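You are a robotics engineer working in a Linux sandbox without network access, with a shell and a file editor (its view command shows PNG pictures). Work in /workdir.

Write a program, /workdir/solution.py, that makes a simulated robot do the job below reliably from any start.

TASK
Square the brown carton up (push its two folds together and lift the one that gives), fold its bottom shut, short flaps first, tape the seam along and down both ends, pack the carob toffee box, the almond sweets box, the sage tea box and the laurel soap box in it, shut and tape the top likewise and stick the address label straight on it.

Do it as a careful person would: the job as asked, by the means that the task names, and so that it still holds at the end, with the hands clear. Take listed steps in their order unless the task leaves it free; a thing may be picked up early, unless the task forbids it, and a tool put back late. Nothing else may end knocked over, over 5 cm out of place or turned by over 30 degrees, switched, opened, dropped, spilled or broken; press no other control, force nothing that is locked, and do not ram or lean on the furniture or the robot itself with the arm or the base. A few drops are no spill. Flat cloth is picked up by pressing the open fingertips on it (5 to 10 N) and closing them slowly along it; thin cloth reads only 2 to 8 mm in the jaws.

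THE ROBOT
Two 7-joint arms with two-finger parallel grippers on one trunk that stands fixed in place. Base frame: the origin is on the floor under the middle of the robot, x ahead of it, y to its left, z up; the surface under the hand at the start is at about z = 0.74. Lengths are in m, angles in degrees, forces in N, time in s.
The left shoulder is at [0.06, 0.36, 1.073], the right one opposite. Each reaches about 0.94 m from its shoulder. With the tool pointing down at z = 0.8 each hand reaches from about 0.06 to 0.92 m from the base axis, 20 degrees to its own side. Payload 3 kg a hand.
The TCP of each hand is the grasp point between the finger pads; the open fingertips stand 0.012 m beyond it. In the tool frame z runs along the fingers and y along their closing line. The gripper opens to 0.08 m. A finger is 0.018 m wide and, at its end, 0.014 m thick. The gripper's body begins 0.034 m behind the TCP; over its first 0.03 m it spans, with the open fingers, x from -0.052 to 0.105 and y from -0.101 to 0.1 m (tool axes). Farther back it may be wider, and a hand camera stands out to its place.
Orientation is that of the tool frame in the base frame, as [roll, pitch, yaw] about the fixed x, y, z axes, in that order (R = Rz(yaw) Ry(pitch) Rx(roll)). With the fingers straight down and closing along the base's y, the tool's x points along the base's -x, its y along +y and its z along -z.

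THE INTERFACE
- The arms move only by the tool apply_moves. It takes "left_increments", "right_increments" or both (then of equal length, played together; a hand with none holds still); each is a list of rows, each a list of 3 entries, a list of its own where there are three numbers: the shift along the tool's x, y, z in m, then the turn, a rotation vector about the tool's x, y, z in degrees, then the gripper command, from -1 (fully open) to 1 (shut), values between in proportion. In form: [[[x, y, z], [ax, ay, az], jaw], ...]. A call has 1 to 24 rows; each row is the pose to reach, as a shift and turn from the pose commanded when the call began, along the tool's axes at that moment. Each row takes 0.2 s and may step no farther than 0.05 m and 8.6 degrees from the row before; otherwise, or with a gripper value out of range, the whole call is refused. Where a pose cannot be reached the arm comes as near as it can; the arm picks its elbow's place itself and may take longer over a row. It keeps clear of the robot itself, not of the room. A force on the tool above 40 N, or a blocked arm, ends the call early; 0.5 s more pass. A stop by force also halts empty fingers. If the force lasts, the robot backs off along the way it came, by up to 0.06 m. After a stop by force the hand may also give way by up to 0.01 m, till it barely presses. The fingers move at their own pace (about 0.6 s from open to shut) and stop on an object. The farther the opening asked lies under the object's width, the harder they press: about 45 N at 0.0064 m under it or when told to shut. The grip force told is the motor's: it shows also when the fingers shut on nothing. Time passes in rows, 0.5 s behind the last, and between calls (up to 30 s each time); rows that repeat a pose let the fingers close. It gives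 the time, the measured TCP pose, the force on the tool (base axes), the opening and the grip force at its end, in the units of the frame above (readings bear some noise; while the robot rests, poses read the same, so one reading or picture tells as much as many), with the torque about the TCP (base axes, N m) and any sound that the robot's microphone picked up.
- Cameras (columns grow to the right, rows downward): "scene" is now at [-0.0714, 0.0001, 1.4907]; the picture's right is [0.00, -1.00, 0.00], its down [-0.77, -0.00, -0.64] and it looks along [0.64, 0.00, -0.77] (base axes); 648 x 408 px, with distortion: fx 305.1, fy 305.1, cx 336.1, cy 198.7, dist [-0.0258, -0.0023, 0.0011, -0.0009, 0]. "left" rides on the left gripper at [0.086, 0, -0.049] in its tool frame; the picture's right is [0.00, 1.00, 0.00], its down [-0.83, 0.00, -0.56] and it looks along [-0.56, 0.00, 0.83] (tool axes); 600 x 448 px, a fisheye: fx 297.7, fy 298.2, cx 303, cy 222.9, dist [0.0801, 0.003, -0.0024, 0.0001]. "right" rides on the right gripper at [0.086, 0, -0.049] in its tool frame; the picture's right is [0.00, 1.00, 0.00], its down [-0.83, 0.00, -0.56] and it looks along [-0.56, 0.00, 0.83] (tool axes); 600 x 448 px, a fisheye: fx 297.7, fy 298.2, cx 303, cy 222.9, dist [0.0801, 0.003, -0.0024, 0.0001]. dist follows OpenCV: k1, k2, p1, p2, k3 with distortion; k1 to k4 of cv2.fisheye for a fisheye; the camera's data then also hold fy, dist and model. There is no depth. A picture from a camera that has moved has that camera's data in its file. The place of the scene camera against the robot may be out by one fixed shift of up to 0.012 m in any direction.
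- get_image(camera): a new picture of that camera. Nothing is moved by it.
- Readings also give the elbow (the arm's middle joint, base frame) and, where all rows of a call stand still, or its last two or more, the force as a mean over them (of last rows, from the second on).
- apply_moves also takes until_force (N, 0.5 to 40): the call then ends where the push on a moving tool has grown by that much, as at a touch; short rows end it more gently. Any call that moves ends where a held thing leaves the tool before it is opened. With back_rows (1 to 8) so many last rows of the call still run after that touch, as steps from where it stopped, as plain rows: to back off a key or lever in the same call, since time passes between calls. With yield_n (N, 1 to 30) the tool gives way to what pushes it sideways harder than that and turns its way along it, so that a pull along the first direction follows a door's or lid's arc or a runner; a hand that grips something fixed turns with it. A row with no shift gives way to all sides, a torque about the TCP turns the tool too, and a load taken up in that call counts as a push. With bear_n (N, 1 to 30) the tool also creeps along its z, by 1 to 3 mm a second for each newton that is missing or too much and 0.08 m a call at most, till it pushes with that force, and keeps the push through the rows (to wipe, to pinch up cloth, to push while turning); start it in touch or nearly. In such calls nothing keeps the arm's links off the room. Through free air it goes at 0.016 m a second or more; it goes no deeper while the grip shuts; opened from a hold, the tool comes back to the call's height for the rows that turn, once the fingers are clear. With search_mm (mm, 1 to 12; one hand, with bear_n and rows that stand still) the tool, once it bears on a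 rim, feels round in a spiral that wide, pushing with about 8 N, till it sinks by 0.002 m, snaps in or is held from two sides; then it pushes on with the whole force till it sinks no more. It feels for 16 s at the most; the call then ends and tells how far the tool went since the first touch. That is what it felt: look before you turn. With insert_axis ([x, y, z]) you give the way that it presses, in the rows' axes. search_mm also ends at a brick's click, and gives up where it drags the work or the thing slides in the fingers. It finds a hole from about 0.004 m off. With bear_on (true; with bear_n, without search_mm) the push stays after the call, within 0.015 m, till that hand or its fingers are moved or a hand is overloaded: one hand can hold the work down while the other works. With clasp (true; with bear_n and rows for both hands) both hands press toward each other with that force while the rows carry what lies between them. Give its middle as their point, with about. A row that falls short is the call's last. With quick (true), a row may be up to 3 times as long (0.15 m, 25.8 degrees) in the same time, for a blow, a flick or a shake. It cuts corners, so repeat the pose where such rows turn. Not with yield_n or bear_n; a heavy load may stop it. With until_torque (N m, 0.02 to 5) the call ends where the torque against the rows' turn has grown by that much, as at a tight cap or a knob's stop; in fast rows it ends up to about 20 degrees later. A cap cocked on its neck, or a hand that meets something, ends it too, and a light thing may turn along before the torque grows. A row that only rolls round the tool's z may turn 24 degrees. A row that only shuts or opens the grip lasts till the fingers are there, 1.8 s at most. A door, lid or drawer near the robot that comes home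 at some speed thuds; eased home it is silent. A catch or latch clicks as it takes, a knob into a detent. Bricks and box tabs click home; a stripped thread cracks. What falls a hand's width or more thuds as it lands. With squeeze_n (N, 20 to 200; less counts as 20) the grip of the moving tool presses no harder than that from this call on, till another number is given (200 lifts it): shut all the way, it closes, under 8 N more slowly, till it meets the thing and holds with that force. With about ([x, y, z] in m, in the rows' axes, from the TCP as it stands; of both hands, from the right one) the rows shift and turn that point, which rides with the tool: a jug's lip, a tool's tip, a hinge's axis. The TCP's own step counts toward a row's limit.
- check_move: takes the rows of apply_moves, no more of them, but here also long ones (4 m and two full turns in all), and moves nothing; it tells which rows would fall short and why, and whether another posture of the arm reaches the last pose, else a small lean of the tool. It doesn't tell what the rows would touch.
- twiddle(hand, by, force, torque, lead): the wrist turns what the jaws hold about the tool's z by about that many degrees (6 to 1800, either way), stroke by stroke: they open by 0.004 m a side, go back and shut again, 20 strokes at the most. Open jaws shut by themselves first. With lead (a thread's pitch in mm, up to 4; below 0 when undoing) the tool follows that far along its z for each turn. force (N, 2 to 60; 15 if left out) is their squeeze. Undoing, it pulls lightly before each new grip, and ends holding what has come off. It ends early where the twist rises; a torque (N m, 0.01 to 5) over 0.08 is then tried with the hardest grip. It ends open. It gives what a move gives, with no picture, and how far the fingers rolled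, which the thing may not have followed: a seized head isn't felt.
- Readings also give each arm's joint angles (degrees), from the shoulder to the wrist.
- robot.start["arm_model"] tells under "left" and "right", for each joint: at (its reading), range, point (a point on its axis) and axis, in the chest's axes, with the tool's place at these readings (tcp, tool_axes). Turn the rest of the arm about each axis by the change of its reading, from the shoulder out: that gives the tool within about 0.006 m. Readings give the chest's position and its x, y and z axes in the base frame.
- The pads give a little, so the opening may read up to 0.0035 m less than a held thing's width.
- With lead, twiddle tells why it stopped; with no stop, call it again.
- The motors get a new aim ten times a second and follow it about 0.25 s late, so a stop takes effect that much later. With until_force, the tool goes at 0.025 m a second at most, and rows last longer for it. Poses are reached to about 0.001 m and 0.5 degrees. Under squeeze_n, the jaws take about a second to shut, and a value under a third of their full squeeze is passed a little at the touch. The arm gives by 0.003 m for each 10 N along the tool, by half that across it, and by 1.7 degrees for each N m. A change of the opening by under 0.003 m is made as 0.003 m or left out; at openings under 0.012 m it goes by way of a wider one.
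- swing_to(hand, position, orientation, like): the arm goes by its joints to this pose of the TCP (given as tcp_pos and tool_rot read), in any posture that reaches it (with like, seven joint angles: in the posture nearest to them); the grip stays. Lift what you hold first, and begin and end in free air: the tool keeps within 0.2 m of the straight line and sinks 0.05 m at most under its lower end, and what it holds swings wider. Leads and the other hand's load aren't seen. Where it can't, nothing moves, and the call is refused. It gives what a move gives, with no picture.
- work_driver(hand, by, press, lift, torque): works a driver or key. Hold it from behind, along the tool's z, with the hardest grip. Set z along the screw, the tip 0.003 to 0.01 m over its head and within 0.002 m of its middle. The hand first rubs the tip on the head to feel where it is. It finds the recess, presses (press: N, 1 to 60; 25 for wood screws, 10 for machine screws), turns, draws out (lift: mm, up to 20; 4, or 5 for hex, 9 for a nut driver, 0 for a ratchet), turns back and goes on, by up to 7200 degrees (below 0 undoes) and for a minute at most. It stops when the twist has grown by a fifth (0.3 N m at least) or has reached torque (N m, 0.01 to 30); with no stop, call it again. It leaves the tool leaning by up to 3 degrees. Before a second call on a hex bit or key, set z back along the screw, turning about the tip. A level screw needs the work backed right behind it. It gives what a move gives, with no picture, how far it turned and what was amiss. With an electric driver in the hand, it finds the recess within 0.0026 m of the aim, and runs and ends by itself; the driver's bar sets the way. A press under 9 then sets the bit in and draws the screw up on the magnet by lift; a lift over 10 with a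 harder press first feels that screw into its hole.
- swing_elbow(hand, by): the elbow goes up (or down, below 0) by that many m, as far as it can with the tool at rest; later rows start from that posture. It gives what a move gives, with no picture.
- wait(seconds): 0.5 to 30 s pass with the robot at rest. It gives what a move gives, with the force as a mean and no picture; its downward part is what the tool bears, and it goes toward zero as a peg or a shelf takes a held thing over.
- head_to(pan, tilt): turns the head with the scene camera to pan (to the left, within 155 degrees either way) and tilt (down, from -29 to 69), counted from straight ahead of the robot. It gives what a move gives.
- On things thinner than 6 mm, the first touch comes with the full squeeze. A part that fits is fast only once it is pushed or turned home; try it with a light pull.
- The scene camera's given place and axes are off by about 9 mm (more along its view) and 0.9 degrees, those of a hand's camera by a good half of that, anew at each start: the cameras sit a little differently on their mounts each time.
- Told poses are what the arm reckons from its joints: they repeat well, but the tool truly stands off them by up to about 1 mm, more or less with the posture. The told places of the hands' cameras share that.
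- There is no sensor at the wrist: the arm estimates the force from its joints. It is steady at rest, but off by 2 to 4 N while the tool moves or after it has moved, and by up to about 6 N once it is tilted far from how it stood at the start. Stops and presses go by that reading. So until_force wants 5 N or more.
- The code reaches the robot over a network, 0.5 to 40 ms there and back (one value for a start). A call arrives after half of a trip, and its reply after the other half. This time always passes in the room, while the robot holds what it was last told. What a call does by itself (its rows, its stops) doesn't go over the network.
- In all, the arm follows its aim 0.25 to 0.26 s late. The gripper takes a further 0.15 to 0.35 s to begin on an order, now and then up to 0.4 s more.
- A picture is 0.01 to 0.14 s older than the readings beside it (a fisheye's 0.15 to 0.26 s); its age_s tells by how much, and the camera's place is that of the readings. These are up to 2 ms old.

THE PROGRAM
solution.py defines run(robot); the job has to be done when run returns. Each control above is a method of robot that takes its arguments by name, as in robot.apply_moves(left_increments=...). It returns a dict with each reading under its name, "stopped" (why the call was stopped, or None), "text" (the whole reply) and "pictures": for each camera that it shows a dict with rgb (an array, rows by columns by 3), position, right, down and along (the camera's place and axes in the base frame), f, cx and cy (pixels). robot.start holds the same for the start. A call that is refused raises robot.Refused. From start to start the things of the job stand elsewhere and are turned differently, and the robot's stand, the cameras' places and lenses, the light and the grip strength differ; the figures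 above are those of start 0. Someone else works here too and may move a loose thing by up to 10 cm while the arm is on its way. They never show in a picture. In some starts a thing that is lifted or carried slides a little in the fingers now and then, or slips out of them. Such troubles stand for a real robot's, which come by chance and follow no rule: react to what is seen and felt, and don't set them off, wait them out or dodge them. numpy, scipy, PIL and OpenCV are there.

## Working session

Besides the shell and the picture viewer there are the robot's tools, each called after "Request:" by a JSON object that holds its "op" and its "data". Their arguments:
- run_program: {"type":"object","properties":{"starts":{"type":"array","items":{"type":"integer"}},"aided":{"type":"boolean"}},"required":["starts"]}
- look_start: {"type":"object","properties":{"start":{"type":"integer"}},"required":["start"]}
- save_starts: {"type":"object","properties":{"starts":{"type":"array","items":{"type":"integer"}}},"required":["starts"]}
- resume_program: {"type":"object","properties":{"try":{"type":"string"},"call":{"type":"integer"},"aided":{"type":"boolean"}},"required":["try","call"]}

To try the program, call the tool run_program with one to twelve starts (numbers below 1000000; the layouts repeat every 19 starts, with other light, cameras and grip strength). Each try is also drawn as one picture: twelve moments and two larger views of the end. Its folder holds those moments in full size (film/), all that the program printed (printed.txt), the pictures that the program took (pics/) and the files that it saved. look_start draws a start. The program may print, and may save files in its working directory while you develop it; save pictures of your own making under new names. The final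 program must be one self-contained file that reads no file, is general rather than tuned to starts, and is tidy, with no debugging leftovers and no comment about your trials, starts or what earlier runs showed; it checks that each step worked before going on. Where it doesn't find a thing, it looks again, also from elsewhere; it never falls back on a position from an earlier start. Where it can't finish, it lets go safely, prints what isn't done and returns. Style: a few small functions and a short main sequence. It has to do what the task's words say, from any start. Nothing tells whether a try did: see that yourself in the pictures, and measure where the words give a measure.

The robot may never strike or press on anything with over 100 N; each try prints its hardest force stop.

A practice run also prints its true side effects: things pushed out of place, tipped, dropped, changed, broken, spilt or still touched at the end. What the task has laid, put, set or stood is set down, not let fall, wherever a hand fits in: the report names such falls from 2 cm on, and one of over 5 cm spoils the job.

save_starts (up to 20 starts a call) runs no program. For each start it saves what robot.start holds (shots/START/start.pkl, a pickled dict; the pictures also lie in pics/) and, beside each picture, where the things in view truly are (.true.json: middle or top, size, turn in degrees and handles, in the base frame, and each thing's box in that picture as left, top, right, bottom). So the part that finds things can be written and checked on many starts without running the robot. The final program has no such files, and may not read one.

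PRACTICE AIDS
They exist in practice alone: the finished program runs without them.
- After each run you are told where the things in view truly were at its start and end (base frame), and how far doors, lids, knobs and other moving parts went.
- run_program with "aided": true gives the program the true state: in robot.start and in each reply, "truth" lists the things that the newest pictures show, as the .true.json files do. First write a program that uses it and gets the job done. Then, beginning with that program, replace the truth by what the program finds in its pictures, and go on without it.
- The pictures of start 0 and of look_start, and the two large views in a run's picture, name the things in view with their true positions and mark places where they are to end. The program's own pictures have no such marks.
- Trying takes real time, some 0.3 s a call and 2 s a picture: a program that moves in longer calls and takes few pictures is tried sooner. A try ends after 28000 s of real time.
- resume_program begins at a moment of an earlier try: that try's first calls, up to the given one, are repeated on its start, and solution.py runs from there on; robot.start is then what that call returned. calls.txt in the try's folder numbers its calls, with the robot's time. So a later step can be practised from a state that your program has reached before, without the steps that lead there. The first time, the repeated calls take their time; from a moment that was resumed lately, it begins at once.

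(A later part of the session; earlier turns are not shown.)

```bash
cd /workdir && grep -n -i "gun" src/sight.py src/scene.py src/motion.py src/arms.py src/reach.py; cat src/dev.py src/devrun.py; cat tmp/x13.py; cat mk.sh mkfinal.sh; cat tmp/gp.py tmp/gp2.py
```

```text
src/sight.py:5:LABEL_HEIGHT, GUN_HEIGHT = 0.815, 0.769
src/sight.py:74:GUN_BODY = [(RED, (CORNERS - 0.5) * [0.128, 0.021, 0.028] + [-0.083, -0.017, 0]),
src/sight.py:76:GUN_FACE = [(RED, rings(0.037, 0.009, 0.035, 0.026))]
src/sight.py:77:GUN_BACK = [(RED, rings(0.037, 0.009, 0.035, -0.026)),
src/sight.py:79:GUN_RESTS = [np.eye(4), pose([0, 0, 0], turn(X, 180)), pose(0.015 * Z, turn(Y, -7) @ turn(X, 90)), pose(0.016 * Z, turn(Y, -24) @ turn(X, -90))]
src/sight.py:82:def gun_likeness(view, colours, G):
src/sight.py:83:    """How many pixels are red or orange as the tape gun in a pose would make them, and how many of its pixels look wrong."""
src/sight.py:85:    parts = GUN_BACK + GUN_BODY + GUN_FACE if face_shows else GUN_BODY + GUN_BACK
src/sight.py:94:def find_fallen_gun(view):
src/sight.py:95:    """The pose, on either side or on either edge, in which the tape gun would look like a red patch and what is around that."""
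src/sight.py:97:        return gun_likeness(view, colours, G) @ [1, -0.7]
src/sight.py:110:    lines = [level(*T[:2, 3], GUN_HEIGHT, yaw) @ pose(along * X) for T, length, _ in view.blobs(view.mask("red"), GUN_HEIGHT + 0.015)
src/sight.py:112:    fits = [refined(G) for rest in GUN_RESTS for G in sorted(filter(in_view, (F @ rest for F in lines)), key=worth)[-8:]]
src/sight.py:114:    if G is not None and gun_likeness(view, colours, G) @ [1, -1.5] > 0:
src/sight.py:118:def find_gun(view):
src/sight.py:119:    """The tape gun lying on its side, known by its round red hub and its red handle."""
src/sight.py:121:    for hub, a, b in view.blobs(red, GUN_HEIGHT + 0.026):
src/sight.py:123:            points = view.at_height(view.rays(np.argwhere(cv2.erode(red, np.ones((2, 2))))[:, ::-1] - 0.5), GUN_HEIGHT + 0.005) - hub[:3, 3]
src/sight.py:128:                return level(*hub[:2, 3], GUN_HEIGHT, yaw) @ pose([-0.037, -0.009, 0])
src/sight.py:129:    return find_fallen_gun(view)
src/sight.py:133:    """How far three stretches of the held tape gun's handle are from the hand's camera, by how wide they look."""
src/sight.py:206:FINDERS = {"label": find_label, "tape gun": find_gun, **{name: partial(find_box, name=name) for name in BOXES}}
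src/scene.py:106:            views = [self.carton_view(camera) for camera in CAMERAS if (camera, self.held) != ("right", "tape gun")]
src/scene.py:126:        self.arms.links["right"].load, self.arms.top_pace = (ARMED_BALLS, EASY) if name == "tape gun" else (HAND_BALLS, FAST)
src/scene.py:129:        if self.held == "tape gun":
src/scene.py:130:            check(np.allclose(handle_distances(self.view("right")), self.grip, 0.05, 0.0045), "the tape gun has slid in the hand")

# ---------------- dev helpers ----------------
import pickle, time
np.set_printoptions(precision=4, suppress=True, linewidth=200)
import builtins
LOG = open('log.txt', 'w')
def print(*a, **k):
    builtins.print(*a, **k, file=LOG); LOG.flush()
class Spy:
    def __init__(s, robot):
        s.r = robot; s.start = robot.start; s.Refused = robot.Refused; s.n = 0; s.truth = {}; s.log = []; s.verbose = True
        s.take(robot.start)
        s.first = robot.start if 'arm_model' in robot.start else MODEL
    def take(s, o):
        s.fresh = {t['name'].replace('brown carton ', ''): t for t in o.get('truth', [])}
        s.truth.update(s.fresh)
    def __getattr__(s, name):
        def call(**k):
            try: o = getattr(s.r, name)(**k)
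            except s.Refused as e: print('  REFUSED', str(e)[:330]); raise
            s.n += 1; s.take(o)
            s.log.append((s.n, name, {a: b for a, b in o.items() if a not in ('pictures', 'text')}))
            if s.verbose and 't' in o:
                hs = [h for h in HANDS if h + '_increments' in k or k.get('hand') == h] or HANDS
                f = lambda v, d=3: '[' + ' '.join(f'{x:.{d}f}' for x in v) + ']'
                extra = [l for l in o['text'].split('\n') if not l.startswith(('t:', 'left_', 'right_', 'chest', 'head', 'left joints', 'right joints', 'stops so far'))]
                extra = [l[:130] for l in extra]
                print(f"#{s.n} {o['t']:.0f}s {name[:5]}", *[f"{h[0].upper()}{f(o[h+'_tcp_pos'])} F{f(o[h+'_force'],1)} w{o[h+'_gripper_width']*1000:.0f}" + (f" q{f(o[h+'_joint angles'],0)}" if s.verbose > 1 else '') for h in hs], s.angles(), *extra)
            elif s.verbose and name == 'get_image':
                print(f"#{s.n} pic {k['camera']}", s.angles())
            return o
        return call
    def angles(s):
        return ' '.join(''.join(w[0] for w in n.split()[:2]) + f"{t['now']:.1f}" for n, t in sorted(s.fresh.items()) if 'now' in t)
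    def show(s, *names):
        for n, t in s.fresh.items():
            if any(m in n for m in names): print('   ', {a: b for a, b in t.items() if a != 'box'})
    def save(s):
        pickle.dump(s.log, open('log.pkl', 'wb'))

def run(robot):
    spy = Spy(robot)
    try:
        main(spy)
    except Exception:
        import traceback; print(traceback.format_exc()); builtins.print(traceback.format_exc()[-600:])
    spy.save()
    print('END', spy.n)

CAM = np.array([[0, 1, 0], [-.8266, 0, -.5628], [-.5628, 0, .8266]]).T
def eye_pose(cam, target, right):
    cam = np.array(cam, float); al = unit(np.array(target) - cam)
    r = unit(np.array(right, float) - al * np.dot(right, al)); R = np.array([r, np.cross(al, r), al]).T @ CAM.T
    u, _, vt = np.linalg.svd(R); R = u @ vt
    return pose(cam - R @ np.array([.086, 0, -.049]), R)

MODEL={'arm_model': {'left': {'at': [6.88, 0.76, 2.13, 116.18, -0.03, 63.05, 9.04], 'range': [[-164.0, 164.0], [-99.0, 99.0], [-164.0, 164.0], [6.0, 174.0], [-164.0, 164.0], [-33.0, 179.0], [-209.0, 119.0]], 'point': [[0.06, 0.36, 0.0], [0.06, 0.36, 0.0], [0.0642, 0.3595, 0.316], [0.1456, 0.3466, 0.3149], [0.5207, 0.287, 0.2144], [0.5207, 0.287, 0.2144], [0.6076, 0.2732, 0.1075]], 'axis': [[0.0, 0.0, -1.0], [0.1198, 0.9928, 0.0], [-0.0132, 0.0016, -0.9999], [0.1567, 0.9876, -0.0005], [-0.8804, 0.1399, 0.4531], [0.157, 0.9876, 0.0], [-0.0002, 0.0001, 1.0]], 'slides': [False, False, False, False, False, False, False], 'tcp': [0.6076, 0.2732, 0.0075], 'tool_axes': [[-1.0, -0.0002, -0.0002], [-0.0002, 1.0, -0.0001], [0.0002, -0.0001, -1.0]]}, 'right': {'at': [10.23, -3.97, 4.94, 135.65, 0.46, 48.3, 14.88], 'range': [[-164.0, 164.0], [-99.0, 99.0], [-164.0, 164.0], [6.0, 174.0], [-164.0, 164.0], [-33.0, 179.0], [-209.0, 119.0]], 'point': [[0.06, -0.36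, 0.0], [0.06, -0.36, 0.0], [0.0385, -0.3639, 0.3152], [0.1179, -0.3423, 0.3209], [0.4479, -0.2542, 0.1271], [0.4479, -0.2542, 0.1271], [0.533, -0.2316, 0.0201]], 'axis': [[0.0, 0.0, 1.0], [-0.1775, 0.9841, 0.0], [-0.0682, -0.0123, 0.9976], [-0.2614, 0.9652, -0.006], [0.7218, 0.1913, -0.6652], [-0.2563, 0.9666, 0.0], [0.0001, 0.0, -1.0]], 'slides': [False, False, False, False, False, False, False], 'tcp': [0.533, -0.2316, -0.0799], 'tool_axes': [[-1.0, 0.0005, -0.0001], [0.0005, 1.0, 0.0], [0.0001, 0.0, -1.0]]}}, 'chest position': [-0.0001, 0.0001, 1.073], 'chest axes': [[1.0, 0.0004, 0.0], [-0.0004, 1.0, 0.0], [0.0, 0.0, 1.0]]}

# ---------------- dev run ----------------
import base64, traceback
def _mm(v): return '[' + ' '.join('%.0f' % (1000 * x) for x in v) + ']'
def _f(T): return '(%.3f,%.3f,%.0f)' % (*T[:2, 3], bearing(T[:, 0]))
def _wrap(cls, name, after):
    old = getattr(cls, name) if isinstance(cls, type) else cls[name]
    def new(*a, **k):
        t0 = time.process_time(); out = old(*a, **k); after(out, time.process_time() - t0, *a, **k); return out
    setattr(cls, name, new) if isinstance(cls, type) else cls.__setitem__(name, new)
SPY = None; LAST = {}
def _note(out, dt, s, name, T):
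    t = SPY.fresh.get({'label': 'address label', 'tape gun': 'red tape gun'}.get(name, name)); e = ''
    if t and name != 'leaflet': e = 'err%s %.1f' % (_mm(T[:2, 3] - t['centre'][:2]), (bearing(T[:, 0]) - t['yaw'] - 90 * (name == 'label') + 90) % 180 - 90)
    print('  note', name[:6], _f(T), e)
def _true_carton(s):
    t = SPY.truth.get('brown carton')
    if not t: return ''
    c = np.array(t['centre']); loc = (c - s.carton[:3, 3]) @ s.carton[:3, :3]
    if s.shape is not lying: loc[1] -= np.sign(loc[1]) * .077
    return 'err%s yaw%.1f tilt%s' % (_mm(loc[:2]), (t['yaw'] - bearing(s.carton[:, 0]) + 90) % 180 - 90, t['tilt']) + ' ' + ' '.join(''.join(w[0] for w in n.split()[:2]) + '%.0f' % v['now'] for n, v in sorted(SPY.truth.items()) if 'now' in v and (abs(v['now']) > 2.5) and n not in ('back wall', 'right wall'))
def _look(out, dt, s, *o): print('  look', [n for n, v in SHAPES.items() if v is s.shape][0], _f(s.carton), np.round(s.angles).astype(int), 'sh%.2f' % LAST['share'], _true_carton(s), '%.0fs' % dt)
def _fit(out, dt, *a): LAST['share'] = out[1]; LAST.setdefault('all', []).append(round(float(out[1]), 2))
def _ready(out, dt, s, *c, **k): print('  ready', out, '/', len(c), LAST.get('plans', [])[-len(c):][out], '%.0fs' % dt); LAST['plans'] = []
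def _plan(out, dt, s, *a, **k): LAST.setdefault('plans', []).append('%.2f %s' % (out[0], ''.join(h[0] + str(min(int(kind), 2)) for h, kind, q in out[1])))
def _enter(out, dt, s, hand, T, kind, q):
    if kind > 1 or not out:
        last = [o for n, name, o in SPY.log if name == 'swing_to']
        print('  enter', hand, out, 'dq', (last[-1][hand + '_joint angles'] - q).round().astype(int) if out else '', q.round().astype(int))
_wrap(Arms, 'poised', lambda out, *a: out or print('  NOT POISED', LAST.get('plans', [])[-1:]))
_wrap(Scene, 'note', _note); _wrap(Scene, 'look', _look); _wrap(globals(), 'fit_carton', _fit); _wrap(Arms, 'ready', _ready); _wrap(Arms, 'plan', _plan); _wrap(Arms, 'enter', _enter)
_wrap(Arms, 'withdraw', lambda *a: print('  WITHDRAW', LAST.get('plans', [])[-8:], LAST.get('all', [])[-3:]))
_wrap(globals(), 'choose_bench', lambda out, dt, *a: print('  bench', _f(out[0]), 'lean %.0f of %.0f' % (out[1], a[-1]), '%.0fs' % dt))
for _n in ('choose_opening',): _wrap(globals(), _n, lambda out, dt, *a, n=_n: print(' ', n, _f(out), '%.0fs' % dt))
_wrap(globals(), 'choose_route', lambda out, dt, *a: print('  route', *map(_f, out), '%.0fs' % dt))
_wrap(globals(), 'camera_mounts', lambda out, dt, *a: print('  mounts', *[_mm(T[:3, 3]) + str(Rotation.from_matrix(T[:3, :3]).as_rotvec(degrees=True).round(1)) for T in out.values()]))
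def _grip(out, dt, view):
    T = ARMS.at('right'); t = SPY.fresh.get('red tape gun'); f = lambda c, h: '%s ry%.0f' % (_mm(c), np.degrees(np.arctan2((c - h)[2], (h - c)[0])))
    print('  grip', _mm(out), 'true', t and f(*placed(np.linalg.inv(T), [t['centre'], t['handles'][0]])))
_wrap(globals(), 'handle_distances', _grip)
_wrap(Strip, 'push', lambda out, dt, s, n: print('  push %.1f' % out, _mm(placed(np.linalg.inv(s.C), s.roller())), 'C', _mm(s.C[:3, 3])))
_wrap(globals(), 'let_go', lambda *a: print('  LET GO done'))
_init = Failed.__init__
def _failed(s, *a):
    _init(s, *a); print('  FAILED', str(a[0])[:150], *['%s:%d' % (f.name, f.lineno) for f in traceback.extract_stack()[:-1] if f.name not in ('new', 'check') and f.filename.endswith('solution.py')][-5:], LAST.get('plans', [])[-4:], LAST.get('all', [])[-4:]); TROUBLES.append(str(a[0])[:60])
Failed.__init__ = _failed; TROUBLES = []
SHAPES = {'lying': lying, 'bottom': BOTTOM_UP, 'top': TOP_UP, 'end': on_end}
def _state(scene, k):
    a = scene.arms
    d = {n: v for n, v in scene.__dict__.items() if n not in ('arms', 'shape', 'states')}
    return dict(k=k, scene=d, shape=[n for n, v in SHAPES.items() if v is scene.shape], blocks=a.blocks, opening=a.opening, aimed=a.aimed, first={n: SPY.first[n] for n in ('arm_model', 'chest position', 'chest axes')})
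def run(robot):
    global SPY, ARMS
    SPY = spy = Spy(robot); first = 0; now = robot.wait(seconds=0.5)['t'] if RESUME else 0; state = pickle.loads(base64.b64decode(min(RESUME, key=lambda r: abs(r[0] + 0.6 - now))[1])) if RESUME else None; spy.n += bool(RESUME)
    if state: spy.first = state['first']
    spy.start = spy.first; ARMS = arms = Arms(spy); scene = Scene(arms); result = 'DONE'
    if state:
        scene.__dict__.update(state['scene']); scene.shape = SHAPES[state['shape'][0]]; arms.blocks, arms.opening, first = state['blocks'], state['opening'], state['k']; scene.states = [(scene.shape, scene.angles)]; scene.hold(scene.held, scene.holder, scene.grip)
    try:
        for k, step in list(enumerate(STEPS))[first:STOP]:
            print('STEP', k, step.__name__, 'call', spy.n, 't', arms.reading['t']); pickle.dump(dict(_state(scene, k), call=spy.n), open('state%02d.pkl' % k, 'wb'))
            result = 'in ' + step.__name__; insist(step, scene); result = 'DONE'
        if STOP: pickle.dump(dict(_state(scene, STOP), call=spy.n), open('state%02d.pkl' % STOP, 'wb'))
        finish(scene)
    except Exception as e:
        print(*['%s:%d' % (f.name, f.lineno) for f in traceback.extract_tb(e.__traceback__) if f.name != 'new']); print(LAST.get('plans', [])[-8:], LAST.get('all', [])[-5:]); result += ' ' + repr(e)
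        for c in CAMERAS: spy.get_image(camera=c)
    spy.save(); print('END', spy.n, result); builtins.print(result[:100], TROUBLES)

def run(robot):
    global SPY, ARMS
    SPY = spy = Spy(robot); spy.start = spy.first; ARMS = arms = Arms(spy); scene = Scene(arms); out = []
    old = Scene.note
    def note(s, name, T):
        old(s, name, T); t = spy.fresh.get("red tape gun")
        if name == "tape gun": print("   GUN", _f(T), "up%.1f y%.1f" % (T[2, 2], T[2, 1]), "true", t and (t["centre"], t["yaw"], t["tilt"])); out.append("UED"[1 - int(round(T[2, 2]))] + ("" if abs(T[2, 2]) > .5 else "+-"[int(T[2, 1] < 0)]))
    Scene.note = note
    _wrap(globals(), 'choose_remedy', lambda r, *a: r and (out.append(r.func.__name__), print('REMEDY', r.func.__name__, r.keywords.get('push'))))
    try:
        insist(look_around, scene)
        for roll_, pitch in ((-90, -24),)[:0]:
            insist(take_gun, scene); H = scene.homes["tape gun"]
            courses = [way("right", FAST, *(level(H[0, 3] + dx, H[1, 3] - .08, z, -np.sign(roll_) * 90 + dy) @ pose([0, 0, 0], turn(Y, pitch) @ turn(X, roll_)) @ GRIP for z in (1.05, TABLE + h)))
                       for h in (.13, .16, .2, .25) for dx in (.08,) for dy in (-25, -60, 10)]
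            def low(c):
                T = c[-1]["right"]; b = carried(np.vstack([WRIST_BALLS, HAND_BALLS]), T[None, :3, 3], T[None, :3, :3]).reshape(-1, 4); return (b[:, 2] - b[:, 3]).min() - TABLE
            c = next((c for c in courses if low(c) > .012 and arms.plan(c)[0] > 0), None)
            out.append("| %d:" % roll_); print("STAGE", roll_, c and c[-1]["right"][:3, 3])
            if c:
                try:
                    arms.ready(c); arms.glide("right", SLOW, c[-1]["right"]); arms.play(way("right", SLOW, c[-1]["right"], jaw=0.08)); arms.settle(); scene.hold()
                    arms.glide("right", EASY, c[0]["right"]); arms.withdraw()
                except Failed: let_go(scene)
            insist(return_gun, scene); out.append("home")
        for spot, heading in ((level(.665, -.70, GUN_HEIGHT, 110), -25), (level(.37, -.55, GUN_HEIGHT, -70), 175)):
            if inside(scene.table, spot[:2, 3] + .08 * turn(Z, heading)[:2, 0]) < .07: continue
            insist(take_gun, scene); H = scene.homes["tape gun"]; scene.homes["tape gun"] = spot; out.append("| spot%d:" % heading); print("STAGE spot", heading)
            try:
                put_on_table(scene); G = scene.places["tape gun"]; cs = [pushing(G, (heading, yaw, lean)) for yaw in (0, 90, 180, 270) for lean in (30,)]
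                arms.play(cs[arms.ready(*cs, touched=["tape gun"])]); arms.settle(); arms.blocks.pop("tape gun"); arms.withdraw()
            except Failed: scene.homes["tape gun"] = H; let_go(scene)
            scene.homes["tape gun"] = H; insist(return_gun, scene); out.append("home")
    except Exception: print(traceback.format_exc()); out.append("GAVE UP")
    builtins.print(*out, TROUBLES)
#!/bin/bash
# mk.sh [stop step] [state.pkl] -> dev solution.py
cd /workdir; cat src/{motion,reach,arms,strokes,camera,sight,layout,scene,job,dev,devrun}.py > solution.py
python3 - "$@" >> solution.py <<'PY'
import sys,base64,pickle
a=sys.argv[1:]; print('STOP =',(int(a[0]) or None) if a else None)
R=[]
for f in a[1:]:
    st=pickle.load(open(f,'rb')); log=pickle.load(open(f.rsplit('/',1)[0]+'/log.pkl','rb')); t=[l[2]['t'] for l in log if l[0]<=st['call'] and 't' in l[2]][-1]
    R.append((t,base64.b64encode(open(f,'rb').read()).decode())); print(f,'call',st['call'],'t',t,file=sys.stderr)
print('RESUME =',repr(R))
PY
[ -n "$EXTRA" ] && cat $EXTRA >> solution.py
python3 -m py_compile solution.py && python3 -m pyflakes solution.py 2>/dev/null | head
#!/bin/bash
cd /workdir; cat src/{motion,reach,arms,strokes,camera,sight,layout,scene,job,main}.py > solution.py
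python3 -m py_compile solution.py && python3 -m pyflakes solution.py | head; wc solution.py
import sys; A=sys.argv[1:]; sys.argv=sys.argv[:1]
exec(open('/workdir/tmp/sim.py').read().split("if __name__")[0]); P=builtins.print
def setup(seed,flat):
    W,rng=make(seed); R=Fake(W,rng,0,0); R.scene=type('S',(),dict(step='tape',shape=lying,busy=False)); arms=Arms(R); arms.keep_in_touch=lambda:None; sc=R.scene=Blind(arms); sc.step='tape'; sc.survey()
    if not flat:
        c=corner(W['table']); sc.expect(level(c[0]+.18,c[1]-.63,TABLE,222),(TOP_UP,SHUT))
    return arms,sc,rng
def chain_(arms,sc,G):
    o=[]
    for _ in range(4):
        t=time.time(); r=choose_remedy(arms,sc.table,G)
        if not r: o.append('take' if G[2,2]>.5 and arms.plan(taking_gun(G),['tape gun'],-.15)[0]>0 else 'STUCK'); break
        o.append(r.func.__name__+str(r.keywords.get('push',''))+'%.0fs'%(time.time()-t))
        if r.func is not pushing: break
        G=shifted(G,.08*turn(Z,r.keywords['push'][0])[:,0])
    return o
if A[0]=='0':
    for seed,G in ((3,level(.296,-.35,GUN_HEIGHT,-24)@GUN_RESTS[3]),(9,level(.318,-.413,GUN_HEIGHT,-53)),(7,level(.735,-.759,GUN_HEIGHT,78))):
        arms,sc,_=setup(seed,True); P(seed,chain_(arms,sc,G))
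t0=time.time(); res=[]
for seed in (range(0,19,2) if A[0]=='0' else range(1,19,2)):
    arms,sc,rng=setup(seed,False); H=sc.places['tape gun']; n=0
    while n<8 and time.time()-t0<45:
        G=level(*(H[:2,3]+[-.03,-.03]+rng.normal(0,.13,2)),GUN_HEIGHT,rng.normal(30,80))@GUN_RESTS[rng.choice([0,0,1,1,2,3])]
        if inside(sc.table,placed(G,.02*X))<.04 or clearance(moved(GUN_BALLS,G),blocks_without(arms,'tape gun'))<0: continue
        n+=1; o=chain_(arms,sc,G); res.append(('push' in o[0],o[-1]=='STUCK'))
        if res[-1][1] or len(o)>2: P(seed,fp(G),'up%.0f'%G[2,2],o)
P(len(res),'stuck before',sum(any(r) for r in res),'now',sum(r[1] for r in res))
exec(open('/workdir/tmp/gp.py').read().split("if A[0]=='0':\n    for seed,G")[0])
arms,sc,_=setup(3,True); G=level(.717,-.713,GUN_HEIGHT,115); P(fp(sc.places['leaflet']),chain_(arms,sc,G),arms.plan(taking_gun(G),['tape gun'])[0])
```

```bash
cd /workdir; cat src/reach.py | sed -n 1,142p; sed -n 95,184p src/arms.py; grep -n "def turned\|def leg\|def level\|def at_level\|def aim" -A6 src/motion.py; grep -h "STAGE\|REMEDY" runs/12[67]_start*/log.txt; cat runs/12[67]_start*/printed.txt
```

```text
def moved(balls, F):
    return np.column_stack([placed(F, balls[:, :3]), balls[:, 3]])


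def clearance(balls, blocks):
    """Least distance of balls (x, y, z, radius along the last axis) from blocks (pose, half sizes)."""
    least = np.full(balls.shape[:-2], 1.0)
    for place, half in blocks:
        over = np.abs((balls[..., :3] - place[:3, 3]) @ place[:3, :3]) - half
        distance = np.sqrt(np.maximum(over, 0) ** 2 @ np.ones(3)) + np.minimum(reduce(np.maximum, np.moveaxis(over, -1, 0)), 0)
        least = np.minimum(least, (distance - balls[..., 3]).min(-1, initial=1))
    return least


def apart(one, other):
    """Least distance between two sets of balls."""
    one, other = one.astype(np.float32), np.swapaxes(other, -1, -2).astype(np.float32)
    distance = np.sqrt(sum((one[..., :, k:k + 1] - other[..., k:k + 1, :]) ** 2 for k in range(3)))
    return (distance - one[..., :, 3:] - other[..., 3:, :]).min((-1, -2))


HAND_BALLS = np.array([[0, y, -0.058, 0.03] for y in (-0.072, -0.025, 0.025, 0.072)]
                      + [[0, -0.072, -0.085, 0.03], [0, 0.072, -0.085, 0.03], [0, -0.07, -0.13, 0.028],
                         [-0.032, 0, -0.061, 0.025], [0.094, 0, -0.064, 0.023], [0, -0.03, -0.008, 0.02], [0, 0.03, -0.008, 0.02]])
SHUT_BALLS = np.vstack([HAND_BALLS[:-2], [0, 0, -0.002, 0.017]])
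WRIST_BALLS = np.array([[0, 0, -0.24, 0.052], [0, 0, -0.185, 0.05], [0, 0, -0.13, 0.047]])
ROOM = [(pose([0.6, 0, TABLE - 0.1]), np.array([0.4, 1.0, 0.1])), (pose([-0.15, 0, 1.0]), np.array([0.1, 0.15, 0.6]))]


def carried(balls, p, R):
    """Balls given in the tool's frame, for many tool poses."""
    centres = p[:, None] + balls[:, :3] @ R.transpose(0, 2, 1)
    return np.concatenate([centres, np.broadcast_to(balls[:, 3:], (len(p), len(balls), 1))], -1)


class Linkage:
    """Kinematics of one arm, for many postures at once."""

    def __init__(self, start, hand):
        model = start["arm_model"][hand]
        chest = pose(start["chest position"], np.array(start["chest axes"]).T)
        self.zero = np.array(model["at"], float)
        self.limits = np.array(model["range"], float).T
        self.axes = np.array([unit(chest[:3, :3] @ a) for a in model["axis"]])
        self.points = np.array(model["point"]) @ chest[:3, :3].T + chest[:3, 3]
        self.tool = chest @ pose(model["tcp"], Rotation.from_matrix(np.array(model["tool_axes"]).T).as_matrix())
        self.cross = np.array([np.cross(np.eye(3), a) for a in self.axes])
        self.side = SIDE[hand]
        self.column = (pose(self.points[1] - 0.19 * Z), np.array([0.07, 0.07, 0.15]))
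        self.load = HAND_BALLS

    def forward(self, q):
        """Tool position, tool rotation, and each joint's axis and point."""
        angle = np.radians(q - self.zero)[..., None, None]
        spins = np.eye(3) + np.sin(angle) * self.cross + (1 - np.cos(angle)) * (self.cross @ self.cross)
        R, t, axes, points = np.tile(np.eye(3), (len(q), 1, 1)), np.zeros((len(q), 3)), [], []
        for i in range(7):
            axes.append(R @ self.axes[i])
            points.append(R @ self.points[i] + t)
            R = R @ spins[:, i]
            t = points[-1] - R @ self.points[i]
        return R @ self.tool[:3, 3] + t, R @ self.tool[:3, :3], np.stack(axes, 1), np.stack(points, 1)

    def toward(self, q, T, rounds):
        """Least joint motion toward a tool pose, as the arm makes it; also what is left of the way."""
        for _ in range(rounds):
            p, R, axes, points = self.forward(q)
            miss = np.hstack([T[:3, 3] - p, Rotation.from_matrix(T[:3, :3] @ R.transpose(0, 2, 1)).as_rotvec()])
            J = np.concatenate([np.cross(axes, p[:, None] - points), axes], 2)
            step = J @ np.linalg.solve(J.transpose(0, 2, 1) @ J + 1e-4 * np.eye(6), miss[..., None])
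            step = np.degrees(step[..., 0])
            q = np.clip(q + step * np.minimum(1, 15 / (np.abs(step).max(1, keepdims=True) + 1e-9)), *self.limits)
        return q, np.linalg.norm(miss * [1, 1, 1, 0.2, 0.2, 0.2], axis=1)

    def balls(self, q):
        """Balls that wrap the arm (the first 13), the hand and its load."""
        p, R, axes, points = self.forward(q.reshape(-1, 7))
        shoulder, elbow, wrist = points[:, 1], points[:, 3], points[:, 4]
        bulge = 0.065 * self.side * axes[:, 5]
        parts = [(shoulder + s * axes[:, 1], 0.07) for s in (-0.07, 0.07)] + [(shoulder + s * (elbow - shoulder), 0.08) for s in (0.33, 0.67, 1)]
        parts += [(elbow + s * (wrist - elbow), 0.065) for s in (0.25, 0.5, 1)]
        parts += [(elbow + s * (wrist - elbow) + bulge, 0.07) for s in (0.75, 1)]
        arm = np.stack([np.column_stack([c, np.full(len(p), r)]) for c, r in parts], 1)
        return np.concatenate([arm, carried(np.vstack([WRIST_BALLS, self.load]), p, R)], 1).reshape(*q.shape[:-1], -1, 4)

    def clear(self, q, blocks):
        """Mark for the room left around postures: above 0 is safe, 1 is ample."""
        balls = self.balls(q)
        arm, hand = balls[..., :13, :], balls[..., 13:, :]
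        return np.min([clearance(arm, ROOM + blocks) / 0.04, clearance(hand, blocks + [self.column]) / 0.02, apart(arm[..., :5, :], hand) / 0.03], 0)

    def follow(self, q, path, blocks):
        """Postures at a path's poses from each first posture, and a mark for each."""
        track, mark = [q], np.ones(len(q))
        for A, B in zip(path, path[1:]):
            distance, angle = gap(A, B)
            count = int(np.ceil(max(distance / 0.03, angle / 6) - 1e-3))
            for i in range(count):
                before, T = q, blend(A, B, (i + 1) / count)
                q, miss = self.toward(q, T, 3)
                late = (miss > 0.0005) & (mark > 0)
                if late.any():
                    q[late], miss[late] = self.toward(q[late], T, 4)
                room = np.minimum(q - self.limits[0], self.limits[1] - q).min(1)
                mark = np.min([mark, (room - 1) / 15, 1 - miss / 0.002, self.clear(q, blocks), 2 - np.abs(q - before).max(1) / 18], 0)
            track.append(q)
        return np.stack(track, 1), mark

    def postures(self, T, count=150):
        """Postures of all kinds that put the tool at a pose."""
        low, high = [-100, -50, -100, 60, -160, 0, -205], [100, 70, 100, 165, 160, 130, 115]
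        q, miss = self.toward(np.random.default_rng(0).uniform(low, high, (count, 7)), T, 30)
        q = q[(miss <= max(0.001, miss.min())) & ((np.abs(q[:, 2]) < 120) | (miss == miss.min()))]
        return q[np.unique(np.round(q / [20, 999, 20, 999, 60, 999, 90]), axis=0, return_index=True)[1]]

    def raised(self, T):
        """The pose above another from which a swing cannot bring the hand or its load down on anything."""
        wide = (np.linalg.norm(self.load[:, :2], axis=1) + self.load[:, 3]).max()
        out = (T[:3, 3] - 0.2 * T[:3, 2] - self.points[1]) * (X + Y)
        return shifted(T, max(0.0, 1.02 + wide - T[2, 3]) * Z + np.clip(np.linalg.norm(out), 0.33, 0.67) * unit(out) - out)

    def options(self, now, here, path, blocks, passed, anew):
        """Ways to the start of a path (straight, overhead, then swings) and tracks along it, with marks and costs."""
        first = path[0]
        up, over = self.raised(here), self.raised(first)
        ways, marks = self.follow(now[None], [here] + leg(here, first, 14), blocks)
        costs = np.zeros(1)
        if anew:
            rise, risen = self.follow(now[None], [here] + leg(here, up, 3), blocks)
            high, mark = self.follow(rise[:, -1], [up] + leg(up, over, 8) + leg(over, first, 3), blocks)
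            q = self.postures(first)
            down, lowered = self.follow(q, [first] + leg(first, over, 3), blocks)
            across = rise[0, -1] + np.linspace(0, 1, 9)[1:-1, None] * (down[:, -1:] - rise[0, -1])
            swung = np.concatenate([np.repeat(rise, len(q), 0), across, down[:, ::-1]], 1)
            ways, marks = np.vstack([ways, np.hstack([rise, high[:, 1:]]), swung]), np.r_[marks, np.minimum(np.r_[mark, lowered], risen)]
            costs = np.r_[0, 0.03, 0.12 + 0.0003 * np.abs(q - now).sum(1)]
        tracks, followed = self.follow(ways[:, -1], path, blocks)
        marks = np.min([marks, followed, self.clear(ways[:, 1:], blocks + passed).min(1)], 0)
        elbows = self.forward(tracks.reshape(-1, 7))[3][:, 3, 2].reshape(len(tracks), -1)
        return ways, tracks, marks, costs + 0.001 * np.abs(tracks[:, 0, 2]) + 3 * np.maximum(0, 1.22 - elbows.min(1))

    def plan(self, steps, touched=(), margin=0, anew=True):
        """Worth of a course (above 0 if it is safe), and how and in which order the hands get to its start."""
        self.keep_in_touch()
        left, right = (self.options(h, steps, touched, anew) for h in HANDS)
        lw, rw = left["ways"][:, None], right["ways"][None]
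        orders = [np.minimum(apart(lw[:, :, 1:], rw[:, :, :1]), apart(lw[:, :, -1:], rw[:, :, 1:])).min(-1),
                  np.minimum(apart(lw[:, :, :1], rw[:, :, 1:]), apart(lw[:, :, 1:], rw[:, :, -1:])).min(-1)]
        between = np.minimum(apart(left["tracks"][:, None], right["tracks"][None]).min(-1) + 0.01, np.max(orders, 0)) / 0.04
        marks = np.minimum(np.minimum.outer(left["marks"], right["marks"]), between) - margin
        worth = np.where(marks > 0, 3 + np.minimum(marks, 0.5) + 0.15 * marks - np.add.outer(left["costs"], right["costs"]), marks)
        i, j = np.unravel_index(worth.argmax(), worth.shape)
        entries = [(h, found["kinds"][k], found["postures"][k]) for h, found, k in zip(HANDS, (left, right), (i, j))]
        ease = [min(order[i, j], 0.02) + 0.015 * (kind > 1) + 0.01 * order[i, j] for order, (_, kind, _) in zip(orders, entries)]
        return worth[i, j], entries if ease[0] >= ease[1] else entries[::-1]

    def poised(self, steps, touched):
        """Whether the hands are about at the start of a course, in postures that can follow all of it."""
        return all(close(self.aimed[h], T, 0.02, 8) for h, T in starts(steps).items()) and self.plan(steps, touched, -0.16, False)[0] > 0

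    def ready(self, *courses, touched=()):
        """Brings the hands to the start of the best of some courses, in postures that can follow all of it; tells which that is."""
        for attempt in range(4):
            plans = [self.plan(steps, touched, -0.05 * attempt) for steps in courses]
            best = int(np.argmax([worth for worth, _ in plans]))
            first = starts(courses[best])
            self.opening.update({h: jaw for step in courses[best] for h, jaw in step["jaws"].items() if step[h] is first[h]})
            if plans[best][0] > 0 and all(self.enter(h, first[h], kind, q) for h, kind, q in plans[best][1] if h in first):
                self.settle()
                return best
            self.withdraw(attempt)
        raise Failed("the arms find no way to their next place")

    def swing(self, hand, T, posture, splits=3):
        """Takes a hand to a pose by its joints, in halves if the robot finds no way for the whole."""
        angles = Rotation.from_matrix(T[:3, :3]).as_euler("xyz", degrees=True)
        try:
            self.reading = self.robot.swing_to(hand=hand, position=T[:3, 3].tolist(), orientation=angles.tolist(), like=posture.tolist())
        except self.robot.Refused:
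            half = (self.joints(hand) + posture) / 2
            (p,), (R,) = self.links[hand].forward(half[None])[:2]
            return splits and p[2] > 1.05 and self.swing(hand, pose(p, R), half, splits - 1) and self.swing(hand, T, posture, splits - 1)
        self.aimed[hand] = self.at(hand)
        return True

    def enter(self, hand, T, kind, posture):
        """Takes a hand to a pose: straight (kind 0), overhead (1) or by a swing into a posture."""
        up, over = (self.links[hand].raised(end) for end in (self.aimed[hand], T))
        if kind > 1:
            self.play(way(hand, FAST, up))
            if not self.swing(hand, over, posture):
                return False
        self.play(way(hand, FAST, *([up, over, T] if kind == 1 else [T])))
        return True

    def glide(self, hand, pace, *poses, **given):
        """Moves a hand, which may stop short."""
        path = self.fill(way(hand, pace, *poses), min(pace, self.top_pace))[hand]
        any(self.move({hand: path[first:first + 24]}, **given) for first in range(0, len(path), 24))

    def back_off(self, holding=None):
        """Empty hands open, and hands that are low down go back and up."""
        self.opening.update({h: np.clip(self.width(h) + 0.015, 0.03, 0.08) for h in HANDS if h != holding and self.opening[h] < 0.03})
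        for h in HANDS:
            T = self.aimed[h]
            back = T @ pose(-0.03 * Z * (T[2, 2] < -0.3 and h != holding))
            self.glide(h, EASY, T, T, T, *([back, hovering(back, 0.08)] if T[2, 3] < 0.97 else []))
        self.settle()

    def can_pass(self, hand, path):
        """Whether a hand, in its present posture, can go through some poses clear of the other arm."""
        link, here, other = self.links[hand], self.aimed[hand], other_hand(hand)
        track, mark = link.follow(self.joints(hand)[None], [here] + [T for A, B in zip([here] + path, path) for T in leg(A, B, 4)], [])
        return mark[0] > -0.2 and apart(link.balls(track[0, 2:]), self.links[other].balls(self.joints(other))).min() > 0

    def withdraw(self, variant=0):
        """Both hands go up and out to their own sides; an arm that is cramped, or any in variant 1, swings into its first posture."""
        for h in sorted(HANDS, key=lambda h: -SIDE[h] * self.aimed[h][1, 3]):
            here = self.aimed[h]
            up = self.links[h].raised(here)
            side = pose([0.48 + 0.02 * variant, -SIDE[h] * (0.51 - 0.1 * variant), min(up[2, 3], 1.26) + 0.02 * variant], up[:3, :3])
            rolled = [[up, side @ level(0, 0, 0, roll)] for roll in (60, -60)]
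            paths = [up, side], [blend(here, up, 0.4), side], *rolled, [up, blend(up, side, 0.5)], [up]
            path = next((path for path in paths if self.can_pass(h, path)), None)
            if path:
                self.glide(h, FAST, *path)
            else:
                self.glide(h, EASY, at_level(here, up[2, 3]))
            if (variant == 1 or not path) and self.aimed[h][2, 3] > 1.02:
                self.swing(h, pose(side[:3, 3], aim(-Z, -X)), self.links[h].zero)
51:def level(x, y, z, yaw):
52-    return pose([x, y, z], turn(Z, yaw))
53-
54-
55-def bearing(v):
56-    return np.degrees(np.arctan2(v[1], v[0]))
57-
--
59:def aim(fingers, camera):
60-    """Tool rotation with the fingers along one direction and the camera toward another."""
61-    z = unit(fingers)
62-    x = unit(np.asarray(camera, float) - z * np.dot(camera, z))
63-    return np.column_stack([x, np.cross(z, x), z])
64-
65-
--
70:def at_level(T, z):
71-    return shifted(T, (z - T[2, 3]) * Z)
72-
73-
74:def turned(T, point, axis, degrees):
75-    R = turn(axis, degrees)
76-    return pose(point + R @ (T[:3, 3] - point), R @ T[:3, :3])
77-
78-
79-def tool_at(point, R, offset=(0, 0, TIP)):
80-    """Pose that brings a point of the tool (the fingertips, if not given) to a place."""
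--
100:def leg(A, B, count):
101-    return [blend(A, B, (k + 1) / count) for k in range(count)]
102-
103-
104-def placed(T, points):
105-    return np.asarray(points, float) @ T[:3, :3].T + T[:3, 3]
STAGE -90 [ 0.6277 -0.6883  0.8758]
STAGE -105 [ 0.6264 -0.6841  0.8762]
STAGE 90 [ 0.6715 -0.663   0.8802]
STAGE -90 [ 0.4945 -0.6453  0.8758]
STAGE -90 [ 0.5959 -0.646   0.8758]
STAGE -105 [ 0.5947 -0.6418  0.8762]
STAGE 90 [ 0.6397 -0.6207  0.8802]
STAGE -125 [ 0.6002 -0.6528  0.9473]
STAGE 110 [ 0.6349 -0.6142  0.9227]
STAGE -90 [ 0.5507 -0.5066  0.8758]
STAGE -90 [ 0.4945 -0.6454  0.8758]
REMEDY sliding None
REMEDY righting None
STAGE spot -25
STAGE spot -25
STAGE -90 [ 0.5508 -0.5067  0.8758]
REMEDY sliding None
REMEDY righting None
STAGE spot -25
U U U | -90: U U U U home U U U | -105: U U U U home U | 90: GAVE UP ['a move was stopped (stopped in row 5 (right hand): the held ', 'the tape gun is nowhere to be seen', 'the tape gun is nowhere to be seen', 'the tape gun is nowhere to be seen', 'the tape gun is nowhere to be seen', 'the tape gun is nowhere to be seen', 'the tape gun is nowhere to be seen', 'the tape gun is nowhere to be seen']
U U U | -90: E- E- E- E- E- E- E- E- E- E- E- E- E- E- E- E- E- E- E- E- E- GAVE UP ['the tape gun cannot be laid the right way up', 'the tape gun cannot be laid the right way up', 'the tape gun cannot be laid the right way up', 'the tape gun cannot be laid the right way up', 'the tape gun cannot be laid the right way up', 'the tape gun cannot be laid the right way up', 'the tape gun cannot be laid the right way up']
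U U U | -90: D D D D D D D U U U U home U | -105: D D D D D D D U U U U home U | 90: U U U U home U | -125: U U U U home U | 110: E- E- E- U U U U U U U U U U U U U U U GAVE UP ['the arms find no way to their next place', 'the arms find no way to their next place', 'the arms find no way to their next place', 'the arms find no way to their next place', 'the arms find no way to their next place', 'the arms find no way to their next place', 'the arms find no way to their next place']
U U U | -90: U U U U U U U U U U U U U U GAVE UP ['the arms find no way to their next place', 'the arms find no way to their next place', 'the arms find no way to their next place', 'the arms find no way to their next place', 'the arms find no way to their next place', 'the arms find no way to their next place', 'the arms find no way to their next place']
U U U | -90: D D D sliding D D D D righting D U U U U home U | spot-25: U U U U U U U U U U U U U U U U U U U U U GAVE UP ['a move was stopped (stopped in row 15 (right hand): the held', 'a move was stopped (stopped in row 16 (right hand): the held', 'the arms find no way to their next place', 'the arms find no way to their next place', 'the arms find no way to their next place', 'the arms find no way to their next place', 'the arms find no way to their next place', 'the arms find no way to their next place', 'the arms find no way to their next place']
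U U U | spot-25: U U U U U home []
U U U | -90: D D D sliding D D D righting D U U U U home U | spot-25: U U U U U home []
```

```bash
cd /workdir && sed -n 20,165p src/scene.py; sed -n 1,75p src/job.py
```

```text
        self.table = self.bench = self.lean = self.needed = self.carton = self.states = self.shape = self.angles = None
        self.held = self.holder = self.grip = None

    def view(self, camera, gaze=AHEAD):
        robot = self.arms.robot
        if camera == "scene" and gaze != self.gaze:
            robot.head_to(pan=gaze[0], tilt=gaze[1])
            robot.wait(seconds=0.5)
            self.gaze = gaze
        return View(robot.get_image(camera=camera)["pictures"][camera], camera, self.mounts[camera], self.gains[camera])

    def views_around(self):
        """Views of the table, each from somewhere else."""
        yield self.view("scene")
        self.arms.ready(HOME)
        for gaze in (AHEAD, (20, 50), (-30, 50), (-5, 65)):
            yield self.view("scene", gaze)
        for hand, x, y in (("left", 0.42, 0.15), ("left", 0.62, 0.2), ("right", 0.45, -0.2), ("right", 0.45, -0.5), ("right", 0.5, -0.75)):
            steps = way(hand, FAST, pose([x, y, 1.1], aim(-Z, -X)))
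            if self.arms.plan(steps)[0] > 0:
                self.arms.ready(steps)
                yield self.view(hand)

    def seek(self, name, finder, *views):
        for view in chain(views, self.views_around()):
            found = finder(view)
            if found is not None:
                return found
        raise Failed(f"the {name} is nowhere to be seen")

    def note(self, name, T):
        self.places[name] = alike(T, self.places.get(name, T)) if name in BOXES else T
        self.arms.blocks[name] = blocks_of(name, T)

    def find(self, name, *views):
        self.note(name, self.seek(name, FINDERS[name], *views))

    def balance(self):
        self.gains = {camera: gains * white_balance(self.view(camera)) for camera, gains in self.gains.items()}

    def survey(self):
        self.arms.ready(HOME)
        view = self.view("scene")
        self.table = self.seek("table", find_table, view)
        leaflet = find_leaflet(view, self.table)
        if leaflet is not None:
            self.note("leaflet", leaflet)
        for name in FINDERS:
            self.find(name, view)
        self.expect(self.seek("carton", lambda view: find_flat([view]), view), (lying, [2]))

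    def calibrate(self):
        """Each hand looks at the boxes from four sides."""
        middle, views = np.mean([self.places[name][:3, 3] for name in BOXES], 0), [self.view("scene")]
        for hand in HANDS:
            inward = bearing(self.arms.links[hand].points[1] - middle)
            for roll, height in ((45, 1.06), (-15, 0.94), (-75, 1.06), (-135, 0.94), (-45, 1.0)):
                steps = way(hand, FAST, pose([*middle[:2], height], aim(-Z, turn(Z, inward - SIDE[hand] * roll)[:, 0])))
                if self.arms.plan(steps)[0] > 0:
                    self.arms.ready(steps)
                    views.append(self.view(hand))
            self.arms.ready(HOME)
        self.mounts = camera_mounts(views, self.places)

    def expect(self, F, *states):
        """Takes note of where the carton is and of the states (shape and angles) that it may be in, the likeliest first."""
        self.carton, self.states, (self.shape, self.angles) = at_level(F, TABLE), states, states[0]
        self.arms.blocks["carton"] = [block_around(F, shape(*F[:2, 3], bearing(F[:, 0]), *angles)) for shape, angles in states]

    def best_fit(self, views, places):
        fits = [(shape, *fit_carton(views, shape, np.r_[place, angles], SPREAD[:3 + len(angles)]), 0.04 * (k > 0))
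                for place in places for k, (shape, angles) in enumerate(self.states)]
        return max(fits, key=lambda found: found[2] - found[3])[:3]

    def carton_view(self, camera):
        """A view without the bits of outline that belong to other things or to the table's edge."""
        view = self.view(camera)
        others = np.array([placed(place, (2 * CORNERS - 1) * half) for place, half in blocks_without(self.arms, "carton")])
        on_table = np.array([inside(self.table, point) > 0.02 for point in view.at_height(view.card, TABLE)], bool)
        view.card = view.card[on_table & (silhouette_misses(others, view.pose, view.card) > 4)]
        return view

    def look(self):
        """Measures the carton with all cameras; it, or a box, may have been moved."""
        place = np.r_[self.carton[:2, 3], bearing(self.carton[:, 0])]
        for _ in range(2):
            views = [self.carton_view(camera) for camera in CAMERAS if (camera, self.held) != ("right", "tape gun")]
            for name in set(BOXES) & set(self.arms.blocks):
                B = find_box(views[-1], name)
                if B is not None and not close(B, self.places[name], 0.025, 360):
                    self.note(name, B)
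            shape, values, share = self.best_fit(views, [place])
            if share < 0.6:
                middle = np.median(views[-1].at_height(views[-1].card, TABLE + 0.06), 0)[:2] if len(views[-1].card) else place[:2]
                places = [place + [x, y, 0] for x in (-0.07, 0, 0.07) for y in (-0.07, 0, 0.07)] + [[*middle, place[2] + yaw] for yaw in range(-75, 90, 25)]
                rough = self.best_fit(views[-1:], places)[1]
                shape, values, share = self.best_fit(views, [rough[:3]])
            if share >= 0.6:
                return self.expect(level(*values[:2], TABLE, values[2]), (shape, values[3:]))
            self.arms.withdraw()
        raise Failed("the carton does not look as it should")

    def hold(self, name=None, hand=None, grip=None):
        """Takes note of what a hand holds and of how it holds that, or of the hands' being empty."""
        self.held, self.holder, self.grip = name, hand, grip
        self.arms.blocks.pop(name, None)
        self.arms.links["right"].load, self.arms.top_pace = (ARMED_BALLS, EASY) if name == "tape gun" else (HAND_BALLS, FAST)

    def look_at_grip(self):
        if self.held == "tape gun":
            check(np.allclose(handle_distances(self.view("right")), self.grip, 0.05, 0.0045), "the tape gun has slid in the hand")
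        elif self.held == "address label":
            grip = find_label_grip(self.view("right"), self.arms.at("left"), self.grip)
            if grip is not None:
                self.grip = grip
                return
            L = find_label(self.view("scene"))
            if L is not None and close(L, self.places["label"], 0.04, 20):
                self.hold()
                raise Failed("the label has stayed on its feeder")

    def approach(self, courses, touched, look):
        """Takes the hands to the start of a course and looks from there; tells which course it is."""
        for tries in range(4):
            if tries > 1:
                self.arms.withdraw(tries - 2)
            chosen = self.arms.ready(*courses(), touched=touched)
            look(starts(courses()[chosen]))
            if self.arms.poised(courses()[chosen], touched):
                return chosen
        raise Failed(f"the hands do not get to the {touched[0]}")

    def at_carton(self, courses):
        chosen = self.approach(courses, ["carton"], lambda hands: (self.look_at_grip(), self.look()))
        return courses()[chosen]

    def at_thing(self, name, courses, *touched):
        """A thing that does not show from the start of the course is looked for from elsewhere, once, and then gone for."""
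        def look(hands):
            seen = [T for T in map(FINDERS[name], map(self.view, hands)) if T is not None]
            if not seen and not from_afar:
                from_afar.append(self.seek(name, FINDERS[name]))
            self.note(name, (seen or from_afar)[0])

        from_afar = []
        return self.approach(courses, [name, "carton", *touched], look)


BOTTOM_UP, TOP_UP = partial(standing, ON_FLAPS, 0), partial(standing, ON_BOTTOM, 90)
UPRIGHT, SPLAYED, CREASED = (90, 0, 0, 0, 0), (90, -48, 0, -48, 0), (90, -46, 30, -46, 30)
HALF_SHUT, FOLDED, SHUT = (90, -46, 55, -46, 55), (90, 44, 86, 44, 86), (90, 90, 90, 90, 90)


def set_down(scene, steps, jaw, height, force):
    """Lowers what a hand holds till it stands, and lets go of it."""
    arms, hand = scene.arms, scene.holder
    check(arms.width(hand) > 0.012, f"the {scene.held} has slipped out of the hand")
    arms.play(steps[:-1])
    arms.glide(hand, CREEP, steps[-1][hand], until_force=force)
    scene.hold()
    arms.play(releasing(hand, arms.aimed[hand], jaw, height))
    arms.settle()


def put_on_table(scene):
    """Puts the held box or tape gun at its place."""
    name, hand = scene.held, scene.holder
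    scene.places[name] = scene.homes[name]
    grips = box_grips(scene.places[name]) if name in BOXES else [scene.places[name] @ GRIP]
    courses = [lowering(hand, hovering(grip, -0.001), CARRY) for grip in grips]
    set_down(scene, courses[scene.arms.ready(*courses)], 0.078 if name in BOXES else 0.05, 0.9, 10)
    scene.find(name, scene.view(hand))


def let_go(scene):
    """After a mishap the hands back off and put down what they still hold."""
    scene.arms.back_off(scene.holder)
    if scene.held in scene.homes and scene.arms.width(scene.holder) < 0.012:
        scene.hold()
    if scene.held in scene.homes:
        put_on_table(scene)
    scene.arms.withdraw()


def insist(step, scene, *given):
    """Makes a step, and makes it again after a mishap."""
    for tries in range(7):
        try:
            if tries:
                let_go(scene)
            return step(scene, *given)
        except (Failed, ArithmeticError, LookupError, ValueError, cv2.error) as trouble:
            print(trouble)
    raise GivenUp


def finish(scene):
    try:
        insist(let_go, scene)
    except GivenUp:
        print("The hands could not be cleared.")


def nudge_box(scene, name, push):
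    arms = scene.arms
    hands = [hand for steps in nudges(arms, name, scene.places[name], push) for hand in starts(steps)]

    def courses():
        return [nudging(hand, scene.places[name], BOXES[name], *push) for hand in hands]

    chosen = scene.at_thing(name, courses, *BOXES)
    arms.play(courses()[chosen])
    arms.settle()
    scene.find(name, scene.view(hands[chosen]))


def clear_around(scene, name):
    """Parks the free boxes around one that cannot be pushed free; tells whether there were any."""
    arms, around = scene.arms, np.array([[*scene.places[name][:3, 3], 0.13]])
    near = [box for box in loose_boxes(scene) if clearance(around, arms.blocks[box]) < 0 < freedom(arms, box, scene.places[box])]
    for box in near:
```

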